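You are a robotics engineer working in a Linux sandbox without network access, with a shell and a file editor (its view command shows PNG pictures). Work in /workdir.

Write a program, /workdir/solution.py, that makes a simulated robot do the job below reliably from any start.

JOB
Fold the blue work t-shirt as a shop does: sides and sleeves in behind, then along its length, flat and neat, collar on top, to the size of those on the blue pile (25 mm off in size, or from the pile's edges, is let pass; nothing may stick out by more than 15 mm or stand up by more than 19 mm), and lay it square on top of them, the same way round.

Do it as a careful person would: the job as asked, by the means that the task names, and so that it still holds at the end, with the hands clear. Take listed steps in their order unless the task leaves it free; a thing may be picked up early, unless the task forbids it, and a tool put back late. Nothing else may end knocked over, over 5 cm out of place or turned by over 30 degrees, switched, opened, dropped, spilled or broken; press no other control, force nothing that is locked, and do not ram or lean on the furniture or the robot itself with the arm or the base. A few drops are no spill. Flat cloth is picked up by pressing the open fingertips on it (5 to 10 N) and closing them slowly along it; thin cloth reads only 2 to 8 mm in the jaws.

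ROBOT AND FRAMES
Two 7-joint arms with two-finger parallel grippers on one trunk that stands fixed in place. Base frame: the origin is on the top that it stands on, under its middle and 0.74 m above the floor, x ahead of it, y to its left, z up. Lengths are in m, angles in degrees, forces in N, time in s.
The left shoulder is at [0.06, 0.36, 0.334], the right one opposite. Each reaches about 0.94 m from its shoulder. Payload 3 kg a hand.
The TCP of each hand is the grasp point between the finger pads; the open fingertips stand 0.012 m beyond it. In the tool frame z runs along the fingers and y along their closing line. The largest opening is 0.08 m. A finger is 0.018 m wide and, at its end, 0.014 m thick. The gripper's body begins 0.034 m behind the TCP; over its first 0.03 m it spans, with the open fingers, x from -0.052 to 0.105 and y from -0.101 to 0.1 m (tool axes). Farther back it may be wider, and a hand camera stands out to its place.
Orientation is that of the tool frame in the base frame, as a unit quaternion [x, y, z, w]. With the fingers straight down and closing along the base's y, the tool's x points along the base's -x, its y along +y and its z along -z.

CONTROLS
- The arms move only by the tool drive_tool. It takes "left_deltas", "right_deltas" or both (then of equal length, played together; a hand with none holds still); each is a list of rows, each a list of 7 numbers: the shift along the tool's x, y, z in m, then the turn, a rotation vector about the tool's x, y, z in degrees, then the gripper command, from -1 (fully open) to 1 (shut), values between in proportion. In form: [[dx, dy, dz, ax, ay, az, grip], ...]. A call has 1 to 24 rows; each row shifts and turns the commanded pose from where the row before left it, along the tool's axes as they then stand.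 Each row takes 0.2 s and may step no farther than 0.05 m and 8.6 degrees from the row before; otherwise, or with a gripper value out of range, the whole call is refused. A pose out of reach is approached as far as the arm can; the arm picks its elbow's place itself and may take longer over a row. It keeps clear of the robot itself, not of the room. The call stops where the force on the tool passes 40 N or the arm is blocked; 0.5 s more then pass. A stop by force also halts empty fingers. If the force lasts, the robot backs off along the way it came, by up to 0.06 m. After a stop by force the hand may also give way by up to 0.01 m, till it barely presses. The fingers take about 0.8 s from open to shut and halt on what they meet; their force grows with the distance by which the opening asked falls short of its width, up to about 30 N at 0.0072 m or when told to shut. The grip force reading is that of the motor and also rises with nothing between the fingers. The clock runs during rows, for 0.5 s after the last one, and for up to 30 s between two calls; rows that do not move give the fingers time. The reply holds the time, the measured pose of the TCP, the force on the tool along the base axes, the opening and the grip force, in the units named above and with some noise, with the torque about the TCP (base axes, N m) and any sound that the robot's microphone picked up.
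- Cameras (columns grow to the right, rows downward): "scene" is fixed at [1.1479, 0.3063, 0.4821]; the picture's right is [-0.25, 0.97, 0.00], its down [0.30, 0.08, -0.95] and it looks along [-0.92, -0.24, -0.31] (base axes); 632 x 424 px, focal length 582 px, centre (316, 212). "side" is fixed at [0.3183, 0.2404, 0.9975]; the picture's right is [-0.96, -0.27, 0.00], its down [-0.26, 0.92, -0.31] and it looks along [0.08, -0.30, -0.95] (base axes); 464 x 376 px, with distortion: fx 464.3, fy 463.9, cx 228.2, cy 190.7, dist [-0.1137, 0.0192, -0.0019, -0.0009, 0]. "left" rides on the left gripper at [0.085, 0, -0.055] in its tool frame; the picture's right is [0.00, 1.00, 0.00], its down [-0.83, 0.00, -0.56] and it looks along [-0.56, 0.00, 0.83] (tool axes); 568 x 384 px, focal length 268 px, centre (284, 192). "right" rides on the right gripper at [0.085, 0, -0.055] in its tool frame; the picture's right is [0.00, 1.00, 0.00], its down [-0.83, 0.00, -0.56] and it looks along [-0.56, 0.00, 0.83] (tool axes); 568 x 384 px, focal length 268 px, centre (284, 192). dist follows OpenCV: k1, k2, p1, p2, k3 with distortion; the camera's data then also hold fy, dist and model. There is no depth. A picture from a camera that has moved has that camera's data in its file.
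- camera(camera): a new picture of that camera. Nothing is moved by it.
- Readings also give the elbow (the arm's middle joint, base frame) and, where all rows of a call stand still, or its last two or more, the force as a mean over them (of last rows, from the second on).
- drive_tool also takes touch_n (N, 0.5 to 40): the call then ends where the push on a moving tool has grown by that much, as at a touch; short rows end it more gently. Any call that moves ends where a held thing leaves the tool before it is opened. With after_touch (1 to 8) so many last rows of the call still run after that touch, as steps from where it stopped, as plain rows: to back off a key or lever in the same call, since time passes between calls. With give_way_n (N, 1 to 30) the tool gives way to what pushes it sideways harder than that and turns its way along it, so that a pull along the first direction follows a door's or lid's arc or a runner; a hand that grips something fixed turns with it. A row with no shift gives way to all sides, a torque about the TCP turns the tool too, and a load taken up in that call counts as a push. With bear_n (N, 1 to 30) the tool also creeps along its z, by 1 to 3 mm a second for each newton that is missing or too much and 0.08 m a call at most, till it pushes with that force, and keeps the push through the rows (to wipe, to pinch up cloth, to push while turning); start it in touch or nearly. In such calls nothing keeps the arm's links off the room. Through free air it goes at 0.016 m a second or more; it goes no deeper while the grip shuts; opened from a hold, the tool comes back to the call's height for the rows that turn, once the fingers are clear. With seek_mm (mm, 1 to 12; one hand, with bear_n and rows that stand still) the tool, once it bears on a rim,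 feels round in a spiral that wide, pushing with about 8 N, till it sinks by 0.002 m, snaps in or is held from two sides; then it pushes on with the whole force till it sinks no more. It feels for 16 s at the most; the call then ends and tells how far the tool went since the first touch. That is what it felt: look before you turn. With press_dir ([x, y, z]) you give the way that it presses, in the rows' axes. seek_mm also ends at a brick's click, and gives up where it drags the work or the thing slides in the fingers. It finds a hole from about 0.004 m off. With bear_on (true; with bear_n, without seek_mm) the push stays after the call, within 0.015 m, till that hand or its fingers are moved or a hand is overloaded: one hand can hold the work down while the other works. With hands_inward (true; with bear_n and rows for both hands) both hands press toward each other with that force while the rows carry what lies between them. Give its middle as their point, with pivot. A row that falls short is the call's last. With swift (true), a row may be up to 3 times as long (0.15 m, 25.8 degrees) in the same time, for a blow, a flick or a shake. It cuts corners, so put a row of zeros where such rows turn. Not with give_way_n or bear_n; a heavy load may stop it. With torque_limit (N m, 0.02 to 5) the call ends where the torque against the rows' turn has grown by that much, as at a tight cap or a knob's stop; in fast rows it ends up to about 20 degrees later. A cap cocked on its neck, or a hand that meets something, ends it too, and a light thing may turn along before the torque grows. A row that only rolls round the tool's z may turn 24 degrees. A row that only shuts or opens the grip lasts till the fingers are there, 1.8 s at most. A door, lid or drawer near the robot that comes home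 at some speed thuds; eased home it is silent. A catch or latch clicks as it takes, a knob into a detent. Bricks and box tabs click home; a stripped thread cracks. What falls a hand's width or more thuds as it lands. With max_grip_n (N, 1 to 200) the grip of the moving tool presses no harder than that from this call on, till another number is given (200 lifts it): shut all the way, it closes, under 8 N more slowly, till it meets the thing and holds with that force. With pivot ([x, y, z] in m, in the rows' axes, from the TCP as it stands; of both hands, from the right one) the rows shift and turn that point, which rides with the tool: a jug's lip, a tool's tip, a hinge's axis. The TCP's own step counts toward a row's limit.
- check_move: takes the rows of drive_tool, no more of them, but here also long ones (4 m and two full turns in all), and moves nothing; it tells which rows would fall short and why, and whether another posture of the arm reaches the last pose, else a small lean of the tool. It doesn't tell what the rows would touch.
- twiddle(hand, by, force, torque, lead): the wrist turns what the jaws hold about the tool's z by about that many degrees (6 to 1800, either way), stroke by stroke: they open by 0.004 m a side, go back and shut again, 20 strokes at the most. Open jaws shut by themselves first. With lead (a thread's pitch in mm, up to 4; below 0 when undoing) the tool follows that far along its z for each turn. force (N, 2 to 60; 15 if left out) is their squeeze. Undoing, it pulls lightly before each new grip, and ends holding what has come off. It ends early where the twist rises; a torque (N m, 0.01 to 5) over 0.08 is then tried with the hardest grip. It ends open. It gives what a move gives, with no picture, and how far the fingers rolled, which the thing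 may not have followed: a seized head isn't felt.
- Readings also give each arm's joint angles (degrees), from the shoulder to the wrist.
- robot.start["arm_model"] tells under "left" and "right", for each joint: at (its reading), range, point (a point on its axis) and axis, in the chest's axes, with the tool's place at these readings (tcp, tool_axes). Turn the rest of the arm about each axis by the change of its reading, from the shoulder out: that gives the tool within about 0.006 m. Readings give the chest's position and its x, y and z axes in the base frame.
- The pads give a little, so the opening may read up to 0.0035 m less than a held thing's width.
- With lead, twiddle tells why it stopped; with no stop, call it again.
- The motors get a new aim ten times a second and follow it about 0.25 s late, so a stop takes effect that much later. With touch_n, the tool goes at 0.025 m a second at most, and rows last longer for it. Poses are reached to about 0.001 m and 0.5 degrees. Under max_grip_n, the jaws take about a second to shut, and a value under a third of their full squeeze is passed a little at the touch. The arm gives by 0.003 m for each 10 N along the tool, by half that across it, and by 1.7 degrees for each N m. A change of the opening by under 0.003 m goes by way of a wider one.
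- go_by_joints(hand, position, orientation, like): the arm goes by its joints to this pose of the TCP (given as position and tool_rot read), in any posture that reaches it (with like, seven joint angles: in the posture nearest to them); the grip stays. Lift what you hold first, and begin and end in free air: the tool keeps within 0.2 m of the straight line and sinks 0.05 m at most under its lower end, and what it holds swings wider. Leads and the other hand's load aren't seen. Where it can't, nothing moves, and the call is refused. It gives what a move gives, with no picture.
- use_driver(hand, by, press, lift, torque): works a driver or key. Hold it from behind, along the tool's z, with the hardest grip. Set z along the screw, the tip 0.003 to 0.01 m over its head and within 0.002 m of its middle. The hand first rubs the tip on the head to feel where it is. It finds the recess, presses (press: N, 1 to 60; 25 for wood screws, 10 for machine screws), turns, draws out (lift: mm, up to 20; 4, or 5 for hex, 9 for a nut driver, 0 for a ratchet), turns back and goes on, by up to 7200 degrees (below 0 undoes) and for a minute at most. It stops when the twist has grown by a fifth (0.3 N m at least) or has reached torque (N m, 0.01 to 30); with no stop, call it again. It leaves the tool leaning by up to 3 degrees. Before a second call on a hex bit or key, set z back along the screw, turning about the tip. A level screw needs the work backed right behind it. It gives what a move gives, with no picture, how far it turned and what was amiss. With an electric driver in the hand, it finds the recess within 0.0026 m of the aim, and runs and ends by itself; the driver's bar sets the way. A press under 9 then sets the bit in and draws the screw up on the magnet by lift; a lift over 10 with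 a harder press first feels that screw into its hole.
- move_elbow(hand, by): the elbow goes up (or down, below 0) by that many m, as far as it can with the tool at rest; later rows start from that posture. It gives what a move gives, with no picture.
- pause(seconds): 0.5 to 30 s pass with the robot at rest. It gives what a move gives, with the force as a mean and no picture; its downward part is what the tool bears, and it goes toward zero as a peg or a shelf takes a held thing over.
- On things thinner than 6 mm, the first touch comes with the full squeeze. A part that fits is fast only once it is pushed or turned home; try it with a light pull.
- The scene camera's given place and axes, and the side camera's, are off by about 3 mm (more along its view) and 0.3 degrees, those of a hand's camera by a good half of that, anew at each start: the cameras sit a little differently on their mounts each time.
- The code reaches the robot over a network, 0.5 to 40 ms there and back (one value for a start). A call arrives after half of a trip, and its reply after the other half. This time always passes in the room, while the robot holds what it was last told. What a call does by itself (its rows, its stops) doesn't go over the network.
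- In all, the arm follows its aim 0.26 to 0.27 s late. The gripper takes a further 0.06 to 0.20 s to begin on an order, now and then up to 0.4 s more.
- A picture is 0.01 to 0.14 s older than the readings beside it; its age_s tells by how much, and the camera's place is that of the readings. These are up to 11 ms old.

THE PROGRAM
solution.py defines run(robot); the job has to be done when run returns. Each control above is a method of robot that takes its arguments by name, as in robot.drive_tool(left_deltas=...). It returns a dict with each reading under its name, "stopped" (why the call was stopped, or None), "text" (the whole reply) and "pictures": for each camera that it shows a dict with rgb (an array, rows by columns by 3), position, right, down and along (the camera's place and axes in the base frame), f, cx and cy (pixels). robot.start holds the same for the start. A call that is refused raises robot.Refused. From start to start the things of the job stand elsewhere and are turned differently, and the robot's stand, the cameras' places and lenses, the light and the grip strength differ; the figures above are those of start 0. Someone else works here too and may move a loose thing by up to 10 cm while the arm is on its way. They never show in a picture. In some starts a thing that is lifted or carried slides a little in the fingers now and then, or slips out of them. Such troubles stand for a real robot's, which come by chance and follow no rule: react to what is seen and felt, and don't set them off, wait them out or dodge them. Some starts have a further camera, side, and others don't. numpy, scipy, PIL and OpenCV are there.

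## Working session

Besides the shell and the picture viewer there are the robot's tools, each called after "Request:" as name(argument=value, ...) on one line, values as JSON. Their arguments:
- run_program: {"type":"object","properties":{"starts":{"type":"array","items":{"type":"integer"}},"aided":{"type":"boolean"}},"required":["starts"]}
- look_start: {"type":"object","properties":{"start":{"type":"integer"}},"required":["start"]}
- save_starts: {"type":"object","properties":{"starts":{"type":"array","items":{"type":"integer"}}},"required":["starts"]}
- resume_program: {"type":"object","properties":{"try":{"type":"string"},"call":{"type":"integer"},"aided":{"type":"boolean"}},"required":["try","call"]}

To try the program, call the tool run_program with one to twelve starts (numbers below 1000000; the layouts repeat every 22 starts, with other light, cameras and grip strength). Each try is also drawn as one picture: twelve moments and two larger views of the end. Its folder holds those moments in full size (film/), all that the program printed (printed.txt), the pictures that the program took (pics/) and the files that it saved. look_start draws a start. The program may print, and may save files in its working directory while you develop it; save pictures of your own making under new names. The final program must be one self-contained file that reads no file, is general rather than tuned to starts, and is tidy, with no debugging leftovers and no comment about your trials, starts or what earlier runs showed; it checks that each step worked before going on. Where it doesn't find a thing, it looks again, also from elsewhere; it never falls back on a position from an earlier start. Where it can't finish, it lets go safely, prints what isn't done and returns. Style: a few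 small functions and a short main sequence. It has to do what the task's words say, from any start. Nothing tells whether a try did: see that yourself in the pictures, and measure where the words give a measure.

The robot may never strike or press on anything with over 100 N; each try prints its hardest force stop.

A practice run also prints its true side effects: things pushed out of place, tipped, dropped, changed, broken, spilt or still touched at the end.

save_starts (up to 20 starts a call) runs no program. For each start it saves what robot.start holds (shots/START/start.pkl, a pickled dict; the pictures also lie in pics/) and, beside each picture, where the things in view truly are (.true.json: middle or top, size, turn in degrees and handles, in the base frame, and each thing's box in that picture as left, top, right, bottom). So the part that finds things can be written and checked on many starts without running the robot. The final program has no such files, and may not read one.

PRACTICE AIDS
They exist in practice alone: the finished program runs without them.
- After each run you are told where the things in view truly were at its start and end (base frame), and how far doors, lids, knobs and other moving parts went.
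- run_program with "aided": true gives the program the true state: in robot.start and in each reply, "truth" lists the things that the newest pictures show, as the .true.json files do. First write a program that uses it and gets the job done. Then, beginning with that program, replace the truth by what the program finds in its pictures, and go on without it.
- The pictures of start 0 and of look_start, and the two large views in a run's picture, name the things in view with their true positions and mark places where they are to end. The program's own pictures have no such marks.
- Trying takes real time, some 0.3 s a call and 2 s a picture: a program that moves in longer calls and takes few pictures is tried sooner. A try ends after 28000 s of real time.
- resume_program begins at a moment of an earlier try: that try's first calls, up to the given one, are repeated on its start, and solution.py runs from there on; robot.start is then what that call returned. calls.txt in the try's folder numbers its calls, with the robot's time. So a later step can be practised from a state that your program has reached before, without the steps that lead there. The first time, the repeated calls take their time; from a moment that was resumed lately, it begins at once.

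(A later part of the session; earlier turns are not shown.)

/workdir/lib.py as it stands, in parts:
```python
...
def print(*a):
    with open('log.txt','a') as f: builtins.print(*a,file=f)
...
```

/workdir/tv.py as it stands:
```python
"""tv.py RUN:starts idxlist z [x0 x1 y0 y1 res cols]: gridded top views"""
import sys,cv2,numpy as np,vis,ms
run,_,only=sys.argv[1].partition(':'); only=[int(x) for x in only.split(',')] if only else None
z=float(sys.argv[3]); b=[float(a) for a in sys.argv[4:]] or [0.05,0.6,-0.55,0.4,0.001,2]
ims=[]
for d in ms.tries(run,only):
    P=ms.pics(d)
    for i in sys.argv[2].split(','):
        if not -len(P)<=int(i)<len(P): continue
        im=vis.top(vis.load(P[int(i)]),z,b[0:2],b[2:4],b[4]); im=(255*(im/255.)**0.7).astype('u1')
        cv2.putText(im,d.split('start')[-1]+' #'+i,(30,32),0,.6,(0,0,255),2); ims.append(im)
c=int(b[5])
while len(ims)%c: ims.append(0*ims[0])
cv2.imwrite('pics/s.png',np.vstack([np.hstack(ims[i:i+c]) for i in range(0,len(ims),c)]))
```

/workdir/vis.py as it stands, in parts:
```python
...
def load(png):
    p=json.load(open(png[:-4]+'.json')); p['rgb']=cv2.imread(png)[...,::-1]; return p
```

View /workdir/start0/pics/000_scene.png

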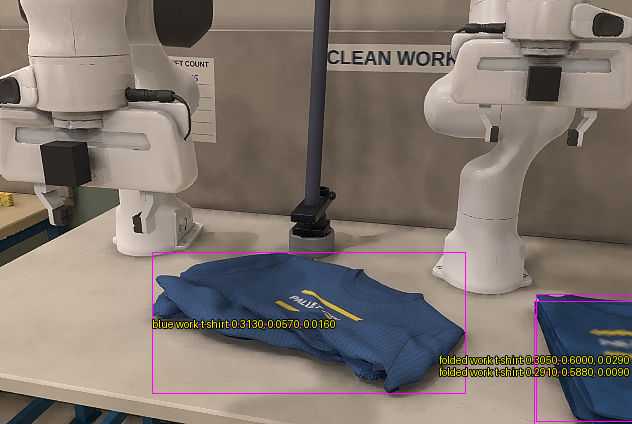

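```bash
cd /workdir && ls runs runs/011_start4 runs/011_start4/pics && cat runs/011_start4/log.txt && cat runs/011_start4/calls.txt | cut -c1-150 && cat shots/0/pics/000_scene.true.json
```

```text
runs:
002_start1
004_start0
005_start0
006_start0
006_start17
006_start6
007_start2
008_start0
008_start1
008_start16
008_start2
008_start3
008_start4
008_start6
008_start7
009_start0
009_start1
009_start10
009_start11
009_start16
009_start2
009_start3
009_start4
009_start6
009_start7
009_start8
009_start9
010_start1
010_start2
011_start0
011_start1
011_start10
011_start11
011_start16
011_start2
011_start3
011_start4
011_start6
011_start7
011_start8
011_start9

runs/011_start4:
calls.txt
film
film.png
log.txt
pics
printed.txt
solution.py

runs/011_start4/pics:
000_left.json
000_left.png
000_right.json
000_right.png
000_scene.json
000_scene.png
000_side.json
000_side.png
002_left.json
002_left.png
003_right.json
003_right.png
011_right.json
011_right.png
018_scene.json
018_scene.png
021_scene.json
021_scene.png
024_right.json
024_right.png
032_scene.json
032_scene.png
034_scene.json
034_scene.png
039_right.json
039_right.png
040_scene.json
040_scene.png
045_left.json
045_left.png
046_right.json
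046_right.png
049_scene.json
049_scene.png
051_scene.json
051_scene.png
054_left.json
054_left.png
055_scene.json
055_scene.png
060_left.json
060_left.png
062_scene.json
062_scene.png
064_scene.json
064_scene.png
066_scene.json
066_scene.png
069_left.json
069_left.png
070_scene.json
070_scene.png
{'w': 0.05, 'inset': 0.012, 'type': 'R', 'w5': 0.04, 'in5': 0.012, 'w6': 0.06, 'in6': 0.015, 'beta': 35, 'h': 0.24}
  pic 0 left 0.058 [[0.319, -0.129, 0.002], [0.399, 0.317, 0.002], [0.438, 0.306, 0.029], [0.209, -0.014, 0.001]] [0.187, 0.271, 0.002]
  pic 1 right 0.058 [[0.319, -0.129, 0.002], [0.399, 0.317, 0.002], [0.438, 0.306, 0.029], [0.209, -0.014, 0.001]] [0.187, 0.271, 0.002]
collar [0.16830173 0.28184505] -39.0 0.0018671687661398768
slide 0.115
[4 31s sim 5.5] over
   l [0.405, 0.235, 0.027] F [0.2, 0.8, 2.0] w 0.0 q [10, 17, 5, 158, -20, 5, 41]
   r [0.175, 0.032, 0.033] F [0.2, -0.1, -0.7] w 0.0001 q [53, 20, 14, 151, -27, 10, 62]
[6 125s sim 8.2] touch
   l [0.405, 0.235, 0.026] F [-0.1, 0.4, 1.9] w 0.0 q [11, 18, 4, 158, -20, 4, 41]
   r [0.174, 0.032, 0.016] F [-0.7, 1.0, 2.8] w 0.0001 q [57, 23, 11, 150, -30, 8, 65]
[7 222s sim 10.8] slid
   l [0.494, 0.162, 0.026] F [-0.2, 0.2, 2.5] w 0.0 q [13, 26, 9, 139, -16, 16, 42]
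   r [0.263, -0.04, 0.016] F [-0.6, 0.9, 3.0] w 0.0001 q [42, 21, 8, 155, -33, 5, 51]
  pic 2 right 0.058 [[0.324, -0.158, 0.002], [0.478, 0.239, 0.002], [0.526, 0.232, 0.027], [0.294, -0.078, 0.001]] [0.269, 0.203, 0.002]
collar [0.25290252 0.21484505] -39.0 0.0016164020213299526
{'left': array([0.3673543 , 0.28944257]), 'right': array([0.20097297, 0.08318423])}
[12 340s sim 19.6] pinch
   l [0.367, 0.29, 0.015] F [0.38, 0.12, 4.43] w 0.0038 q [12, 18, -6, 166, -25, -4, 83]
   r [0.203, 0.084, 0.015] F [0.09, -0.39, 5.13] w 0.0025 q [48, 29, 19, 139, -35, 16, 47]
[13 425s sim 24.6] hang
   l [0.463, -0.2, 0.686] F [-0.75, -0.44, -0.55] w 0.0036 q [14, 15, 43, 67, 18, 66, 86]
   r [0.198, -0.206, 0.687] F [0.44, 0.17, -0.55] w 0.0025 q [4, -39, 36, 96, -25, 138, 14]
  pic 3 scene 0.702 [[0.177, -0.283, 0.051], [0.456, -0.206, 0.035], [0.49, -0.159, 0.448], [0.169, -0.189, 0.472]] [0.339, -0.194, 0.676]
[15 539s sim 29.8] laid
   l [0.462, 0.172, 0.281] F [-1.6, 0.5, -1.3] w 0.0036 q [70, -22, -52, 144, 12, 50, 45]
   r [0.195, 0.174, 0.282] F [0.7, -0.2, -0.4] w 0.0025 q [-49, -37, 110, 100, 32, 93, 54]
  pic 4 scene 0.298 [[0.149, -0.255, 0.012], [0.451, -0.247, 0.009], [0.501, 0.228, 0.044], [0.154, 0.194, 0.071]] [0.337, 0.185, 0.273]
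[18 693s sim 34.6] let go B
   l [0.458, 0.299, 0.182] F [0.1, -0.3, 0.0] w 0.0036 q [76, -18, -76, 149, 4, 45, 2]
   r [0.467, -0.222, 0.399] F [-0.1, 0.7, -0.7] w 0.05 q [-33, -2, 47, 108, 9, 106, 13]
  pic 5 right 0.186 [[0.145, -0.251, 0.022], [0.451, -0.247, 0.009], [0.49, 0.244, 0.001], [0.2, 0.245, 0.017]] [0.444, 0.281, 0.076]
hem [ 0.46   -0.2345]
[22 861s sim 40.8] pinch
   l [0.458, 0.299, 0.182] F [0.19, -0.17, -0.27] w 0.0036 q [76, -18, -76, 149, 4, 45, 2]
   r [0.462, -0.235, 0.018] F [-0.34, 0.49, 6.23] w 0.0039 q [-14, 26, 22, 146, -45, 14, 50]
[23 950s sim 43.9] line up
   l [0.468, 0.295, 0.539] F [0.0, 0.0, -1.4] w 0.0036 q [57, -28, -35, 110, -14, 98, 24]
   r [0.468, -0.291, 0.539] F [0.5, 0.6, 0.2] w 0.0038 q [-32, -26, 31, 109, 12, 98, -3]
[24 1009s sim 46.4] taut
   l [0.467, 0.332, 0.538] F [0.7, -4.7, -0.7] w 0.0036 q [54, -30, -36, 110, -16, 99, 20]
   r [0.468, -0.327, 0.538] F [0.2, 5.1, -0.7] w 0.0042 q [-33, -26, 28, 110, 11, 98, -7]
half 0.3294
  pic 6 scene 0.545 [[0.464, -0.255, 0.095], [0.465, -0.328, 0.524], [0.499, 0.166, 0.371], [0.436, 0.267, 0.06]] [0.457, 0.359, 0.427]
[26 1087s sim 49.5] near
   l [0.209, 0.33, 0.24] F [-0.3, -4.8, -0.4] w 0.0036 q [43, -46, -40, 166, -13, 94, 27]
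   r [0.212, -0.331, 0.242] F [0.1, 4.7, -0.9] w 0.0042 q [-23, -41, 30, 166, 15, 95, -11]
  pic 7 scene 0.252 [[0.413, -0.253, 0.002], [0.201, -0.332, 0.233], [0.229, 0.159, 0.068], [0.431, 0.261, 0.003]] [0.189, 0.361, 0.145]
[28 1173s sim 52.3] down
   l [0.448, 0.33, 0.03] F [-0.8, -3.6, 0.3] w 0.0036 q [51, 26, -39, 147, 40, 29, -25]
   r [0.448, -0.326, 0.026] F [-0.6, 4.4, 0.4] w 0.0042 q [-27, 22, 26, 148, -26, 24, 23]
  pic 8 right 0.026 [[0.446, -0.253, 0.002], [0.433, -0.331, 0.011], [0.326, 0.153, 0.005], [0.439, 0.253, 0.001]] [0.331, 0.354, 0.002]
strip [0.35360761 0.02268356] -87.0 0.7134181998011953 0.25294411619778867
  pic 9 scene 0.026 [[0.446, -0.253, 0.002], [0.433, -0.331, 0.011], [0.326, 0.153, 0.005], [0.439, 0.253, 0.001]] [0.331, 0.354, 0.002]
{'left': array([0.46859433, 0.02541434]), 'right': array([0.2374674 , 0.01330149])}
[35 1507s sim 68.0] pinch
   l [0.469, 0.026, 0.017] F [-0.31, 0.16, 5.6] w 0.0039 q [67, 35, -24, 127, 35, 23, 17]
   r [0.238, 0.012, 0.017] F [0.49, -0.03, 5.26] w 0.0041 q [-60, -34, 137, 144, 68, 24, 13]
  pic 10 left
  pic 11 right 0.03 [[0.439, -0.241, 0.002], [0.434, -0.312, 0.015], [0.325, 0.14, 0.005], [0.44, 0.24, 0.001]] [0.33, 0.339, 0.002]
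[38 1748s sim 74.0] mid up
   l [0.191, 0.117, 0.408] F [-0.6, 0.2, -0.2] w 0.0039 q [5, -50, 30, 142, 33, 108, 114]
   r [0.19, -0.115, 0.407] F [1.0, -0.7, -1.0] w 0.0037 q [35, -42, 10, 144, 23, 98, -50]
  pic 12 scene 0.409 [[0.195, -0.095, 0.058], [0.231, 0.065, 0.06], [0.188, 0.119, 0.187], [0.17, -0.061, 0.059]] [0.151, 0.01, 0.067]
[40 1903s sim 77.8] mid down
   l [0.49, 0.117, 0.046] F [-0.4, 0.3, -0.7] w 0.0039 q [9, 31, 18, 123, 0, 48, 115]
   r [0.49, -0.118, 0.045] F [-0.5, -0.3, -0.1] w 0.004 q [23, 30, 3, 122, 11, 48, -72]
  pic 13 scene 0.051 [[0.203, -0.091, 0.002], [0.252, 0.071, 0.002], [0.303, 0.122, 0.001], [0.182, -0.061, 0.003]] [0.171, 0.006, 0.002]
  pic 14 left 0.05 [[0.203, -0.091, 0.002], [0.252, 0.071, 0.002], [0.303, 0.122, 0.001], [0.181, -0.061, 0.003]] [0.17, 0.006, 0.002]
packet [ 0.32679067 -0.00759721] 30.0 0.4477993540817279 0.3287492072129983
  pic 15 scene 0.05 [[0.203, -0.091, 0.002], [0.252, 0.071, 0.002], [0.303, 0.122, 0.001], [0.181, -0.061, 0.003]] [0.17, 0.006, 0.002]
[0.48994957 0.08660263]
[48 2073s sim 89.7] pinch
   l [0.49, 0.085, 0.016] F [-0.54, -0.28, 4.3] w 0.0037 q [14, 32, 15, 132, -25, 19, -9]
   r [0.419, -0.349, 0.302] F [0.02, 0.02, 0.1] w 0.0399 q [8, -32, -6, 154, -4, 58, -55]
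  pic 16 left 0.049 [[0.212, -0.081, 0.002], [0.27, 0.079, 0.002], [0.321, 0.127, 0.001], [0.193, -0.049, 0.002]] [0.186, 0.019, 0.002]
[50 2237s sim 94.1] carry
   l [0.42, 0.403, 0.465] F [0.2, 0.8, -0.3] w 0.0037 q [4, -36, -8, 133, -5, 83, -62]
   r [0.419, -0.349, 0.302] F [-0.3, 0.3, -1.1] w 0.0399 q [8, -32, -6, 154, -4, 58, -55]
  pic 17 scene 0.489 [[0.506, 0.415, 0.002], [0.446, 0.411, 0.151], [0.466, 0.466, 0.241], [0.459, 0.292, 0.001]] [0.357, 0.507, 0.154]
[52 2335s sim 97.2] over pile
   l [0.145, 0.72, 0.45] F [0.8, 0.4, -1.4] w 0.0037 q [0, -46, -54, 118, -25, 109, -142]
   r [0.419, -0.349, 0.302] F [0.0, 0.3, 0.3] w 0.0399 q [8, -32, -6, 154, -4, 58, -55]
  pic 18 scene 0.468 [[0.278, 0.61, 0.057], [0.166, 0.693, 0.135], [0.204, 0.76, 0.209], [0.18, 0.561, 0.001]] [0.091, 0.811, 0.131]
[54 2487s sim 101.4] on pile
   l [0.482, 0.675, 0.076] F [-1.0, -0.8, -0.5] w 0.0037 q [13, 42, -47, 116, 17, 55, -142]
   r [0.419, -0.348, 0.302] F [-0.2, -0.2, 0.3] w 0.0399 q [8, -32, -6, 154, -4, 58, -55]
  pic 19 scene 0.112 [[0.272, 0.611, 0.041], [0.208, 0.724, 0.07], [0.296, 0.766, 0.043], [0.18, 0.562, 0.001]] [0.202, 0.824, 0.043]
  pic 20 left
  pic 21 scene 0.112 [[0.272, 0.611, 0.041], [0.206, 0.724, 0.068], [0.296, 0.766, 0.043], [0.18, 0.562, 0.001]] [0.202, 0.825, 0.043]
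[59 2532s sim 106.2] end
   l [0.417, 0.701, 0.423] F [0.0, 0.2, -0.4] w 0.0798 q [36, 40, -94, 98, 10, 102, -64]
   r [0.419, -0.348, 0.302] F [0.3, 0.2, 1.0] w 0.0399 q [8, -32, -6, 154, -4, 58, -55]
1 1.8 s drive_tool
2 1.8 s camera
3 1.9 s camera
4 5.5 s drive_tool
5 6.6 s drive_tool
6 8.2 s drive_tool
7 10.8 s drive_tool
8 13.3 s drive_tool
9 13.4 s camera
10 16.3 s drive_tool
11 17.5 s drive_tool
12 19.6 s drive_tool
13 24.6 s drive_tool
14 24.7 s camera
15 29.8 s drive_tool
16 29.8 s camera
17 31.0 s drive_tool
18 34.6 s drive_tool
19 34.6 s camera
20 37.2 s drive_tool
21 38.4 s drive_tool
22 40.8 s drive_tool
23 43.9 s drive_tool
24 46.4 s drive_tool
25 46.5 s camera
26 49.5 s drive_tool
27 49.5 s camera
28 52.3 s drive_tool
29 53.9 s drive_tool
30 57.1 s drive_tool
31 57.1 s camera
32 57.2 s camera
33 60.6 s drive_tool
34 61.8 s drive_tool
35 68.0 s drive_tool
36 68.0 s camera
37 68.0 s camera
38 74.0 s drive_tool
39 74.0 s camera
40 77.8 s drive_tool
41 77.8 s camera
42 79.0 s drive_tool
43 82.4 s drive_tool
44 82.4 s camera
45 82.5 s camera
46 85.5 s drive_tool
47 86.9 s drive_tool
48 89.7 s drive_tool
49 89.7 s camera
50 94.1 s drive_tool
51 94.1 s camera
52 97.2 s drive_tool
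53 97.3 s camera
54 101.4 s drive_tool
55 101.5 s camera
56 102.4 s drive_tool
57 106.2 s drive_tool
58 106.2 s camera
59 106.2 s camera
{"time_s": 0.0, "things": [{"name": "blue work t-shirt", "centre": [0.313, 0.057, 0.016], "corners": [[0.481, 0.238, 0.016], [0.287, 0.332, 0.004], [0.063, -0.04, 0.002], [0.367, -0.182, 0.018]], "top_z": 0.058, "own_corners": [[0.307, -0.207, 0.002], [0.347, 0.244, 0.002], [0.387, 0.236, 0.029], [0.187, -0.102, 0.001]], "lies_open": 0.45, "neck": [0.14, 0.18, 0.002], "box": [152, 252, 465, 393]}, {"name": "folded work t-shirt", "centre": [0.305, 0.6, 0.029], "size": [0.286, 0.372, 0.02], "yaw": 96.0, "tilt": 0, "foot_top_z": [0.02, 0.039], "box": [536, 294, 632, 421]}, {"name": "folded work t-shirt", "centre": [0.291, 0.588, 0.009], "size": [0.286, 0.372, 0.02], "yaw": 94.0, "tilt": 0, "foot_top_z": [-0.004, 0.022], "box": [534, 301, 632, 424]}]}
```

```bash
cd /workdir && python3 ms.py 11:4 all 4 450
```

```text
(no output)
```

View /workdir/pics/s.png

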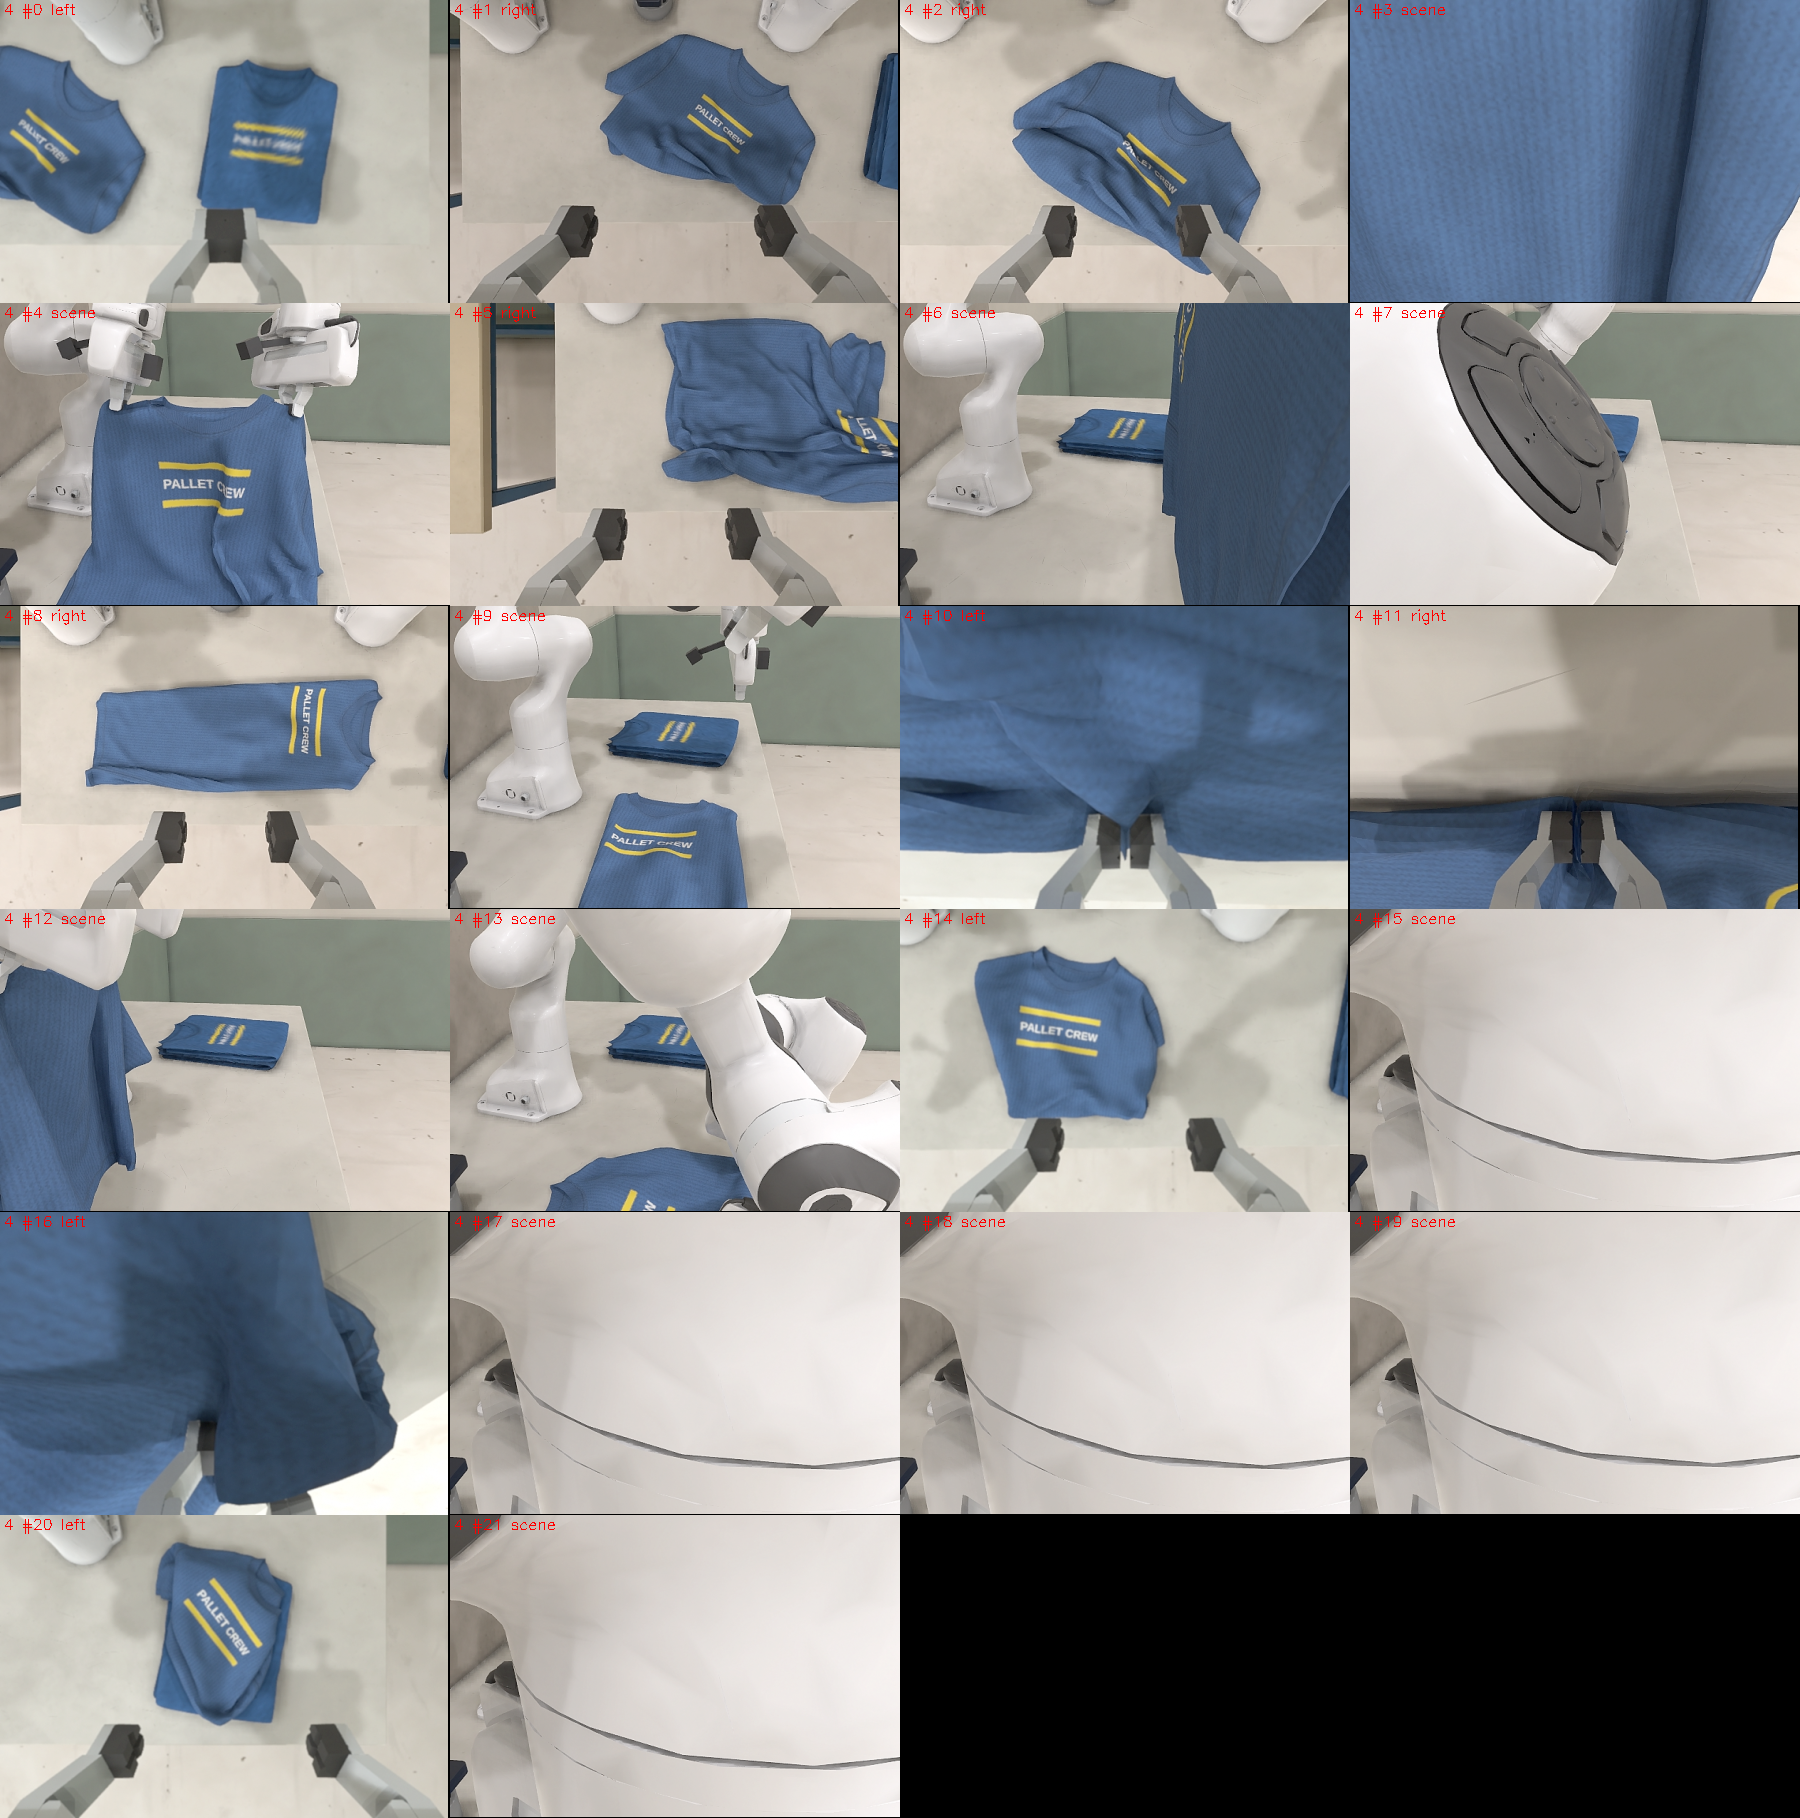

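View /workdir/runs/011_start4/film.png

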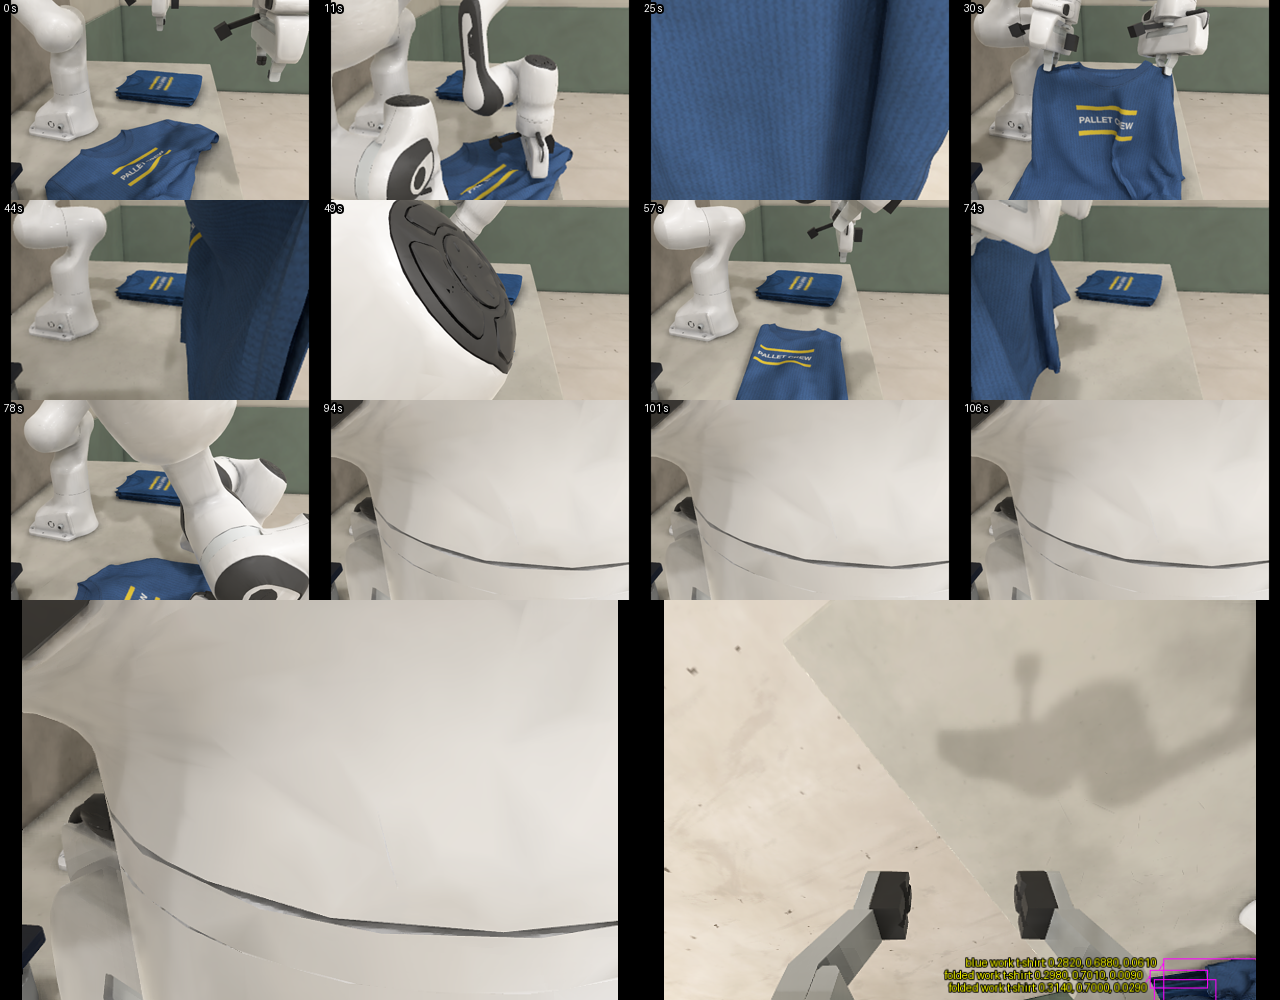

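```bash
cd /workdir && python3 tv.py 11:0,1,2,3,4,7,8,9,11 5 0.005 0.08 0.6 -0.35 0.15 0.0011 5; python3 - <<'E'
import pickle
s=pickle.load(open('/workdir/shots/0/start.pkl','rb'))
import json
for h in ('left','right'):
    print(h, s['arm_model'][h])
E
```

```text
left {'at': [-3.73, -35.78, -0.57, 149.4, -0.37, 66.38, -4.07], 'range': [[-164.0, 164.0], [-99.0, 99.0], [-164.0, 164.0], [6.0, 174.0], [-164.0, 164.0], [-33.0, 179.0], [-209.0, 119.0]], 'point': [[0.06, 0.36, 0.0], [0.06, 0.36, 0.0], [-0.1244, 0.348, 0.2564], [-0.0577, 0.3531, 0.3046], [0.3262, 0.3809, 0.2263], [0.3262, 0.3809, 0.2263], [0.414, 0.3871, 0.1193]], 'axis': [[0.0, 0.0, -1.0], [-0.0651, 0.9979, 0.0], [0.5835, 0.0381, -0.8112], [-0.0732, 0.9973, -0.0058], [-0.9139, -0.0648, 0.4007], [-0.0707, 0.9975, 0.0], [0.0, 0.0, 1.0]], 'slides': [False, False, False, False, False, False, False], 'tcp': [0.414, 0.3871, 0.0193], 'tool_axes': [[-1.0, 0.0003, 0.0], [0.0003, 1.0, 0.0], [0.0, 0.0, -1.0]]}
right {'at': [24.32, 28.09, 4.47, 84.22, -2.27, 67.76, 29.14], 'range': [[-164.0, 164.0], [-99.0, 99.0], [-164.0, 164.0], [6.0, 174.0], [-164.0, 164.0], [-33.0, 179.0], [-209.0, 119.0]], 'point': [[0.06, -0.36, 0.0], [0.06, -0.36, 0.0], [0.1956, -0.2987, 0.2788], [0.2591, -0.263, 0.2401], [0.5984, -0.0777, 0.1712], [0.5984, -0.0777, 0.1712], [0.6753, -0.0348, 0.0643]], 'axis': [[0.0, 0.0, 1.0], [-0.4118, 0.9113, 0.0], [0.4291, 0.1939, 0.8822], [-0.4732, 0.8802, 0.0367], [0.8087, 0.4506, -0.3781], [-0.4867, 0.8736, 0.0], [0.0003, 0.0002, -1.0]], 'slides': [False, False, False, False, False, False, False], 'tcp': [0.6754, -0.0348, -0.0357], 'tool_axes': [[-1.0, 0.0003, -0.0003], [0.0003, 1.0, 0.0002], [0.0003, 0.0002, -1.0]]}
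```

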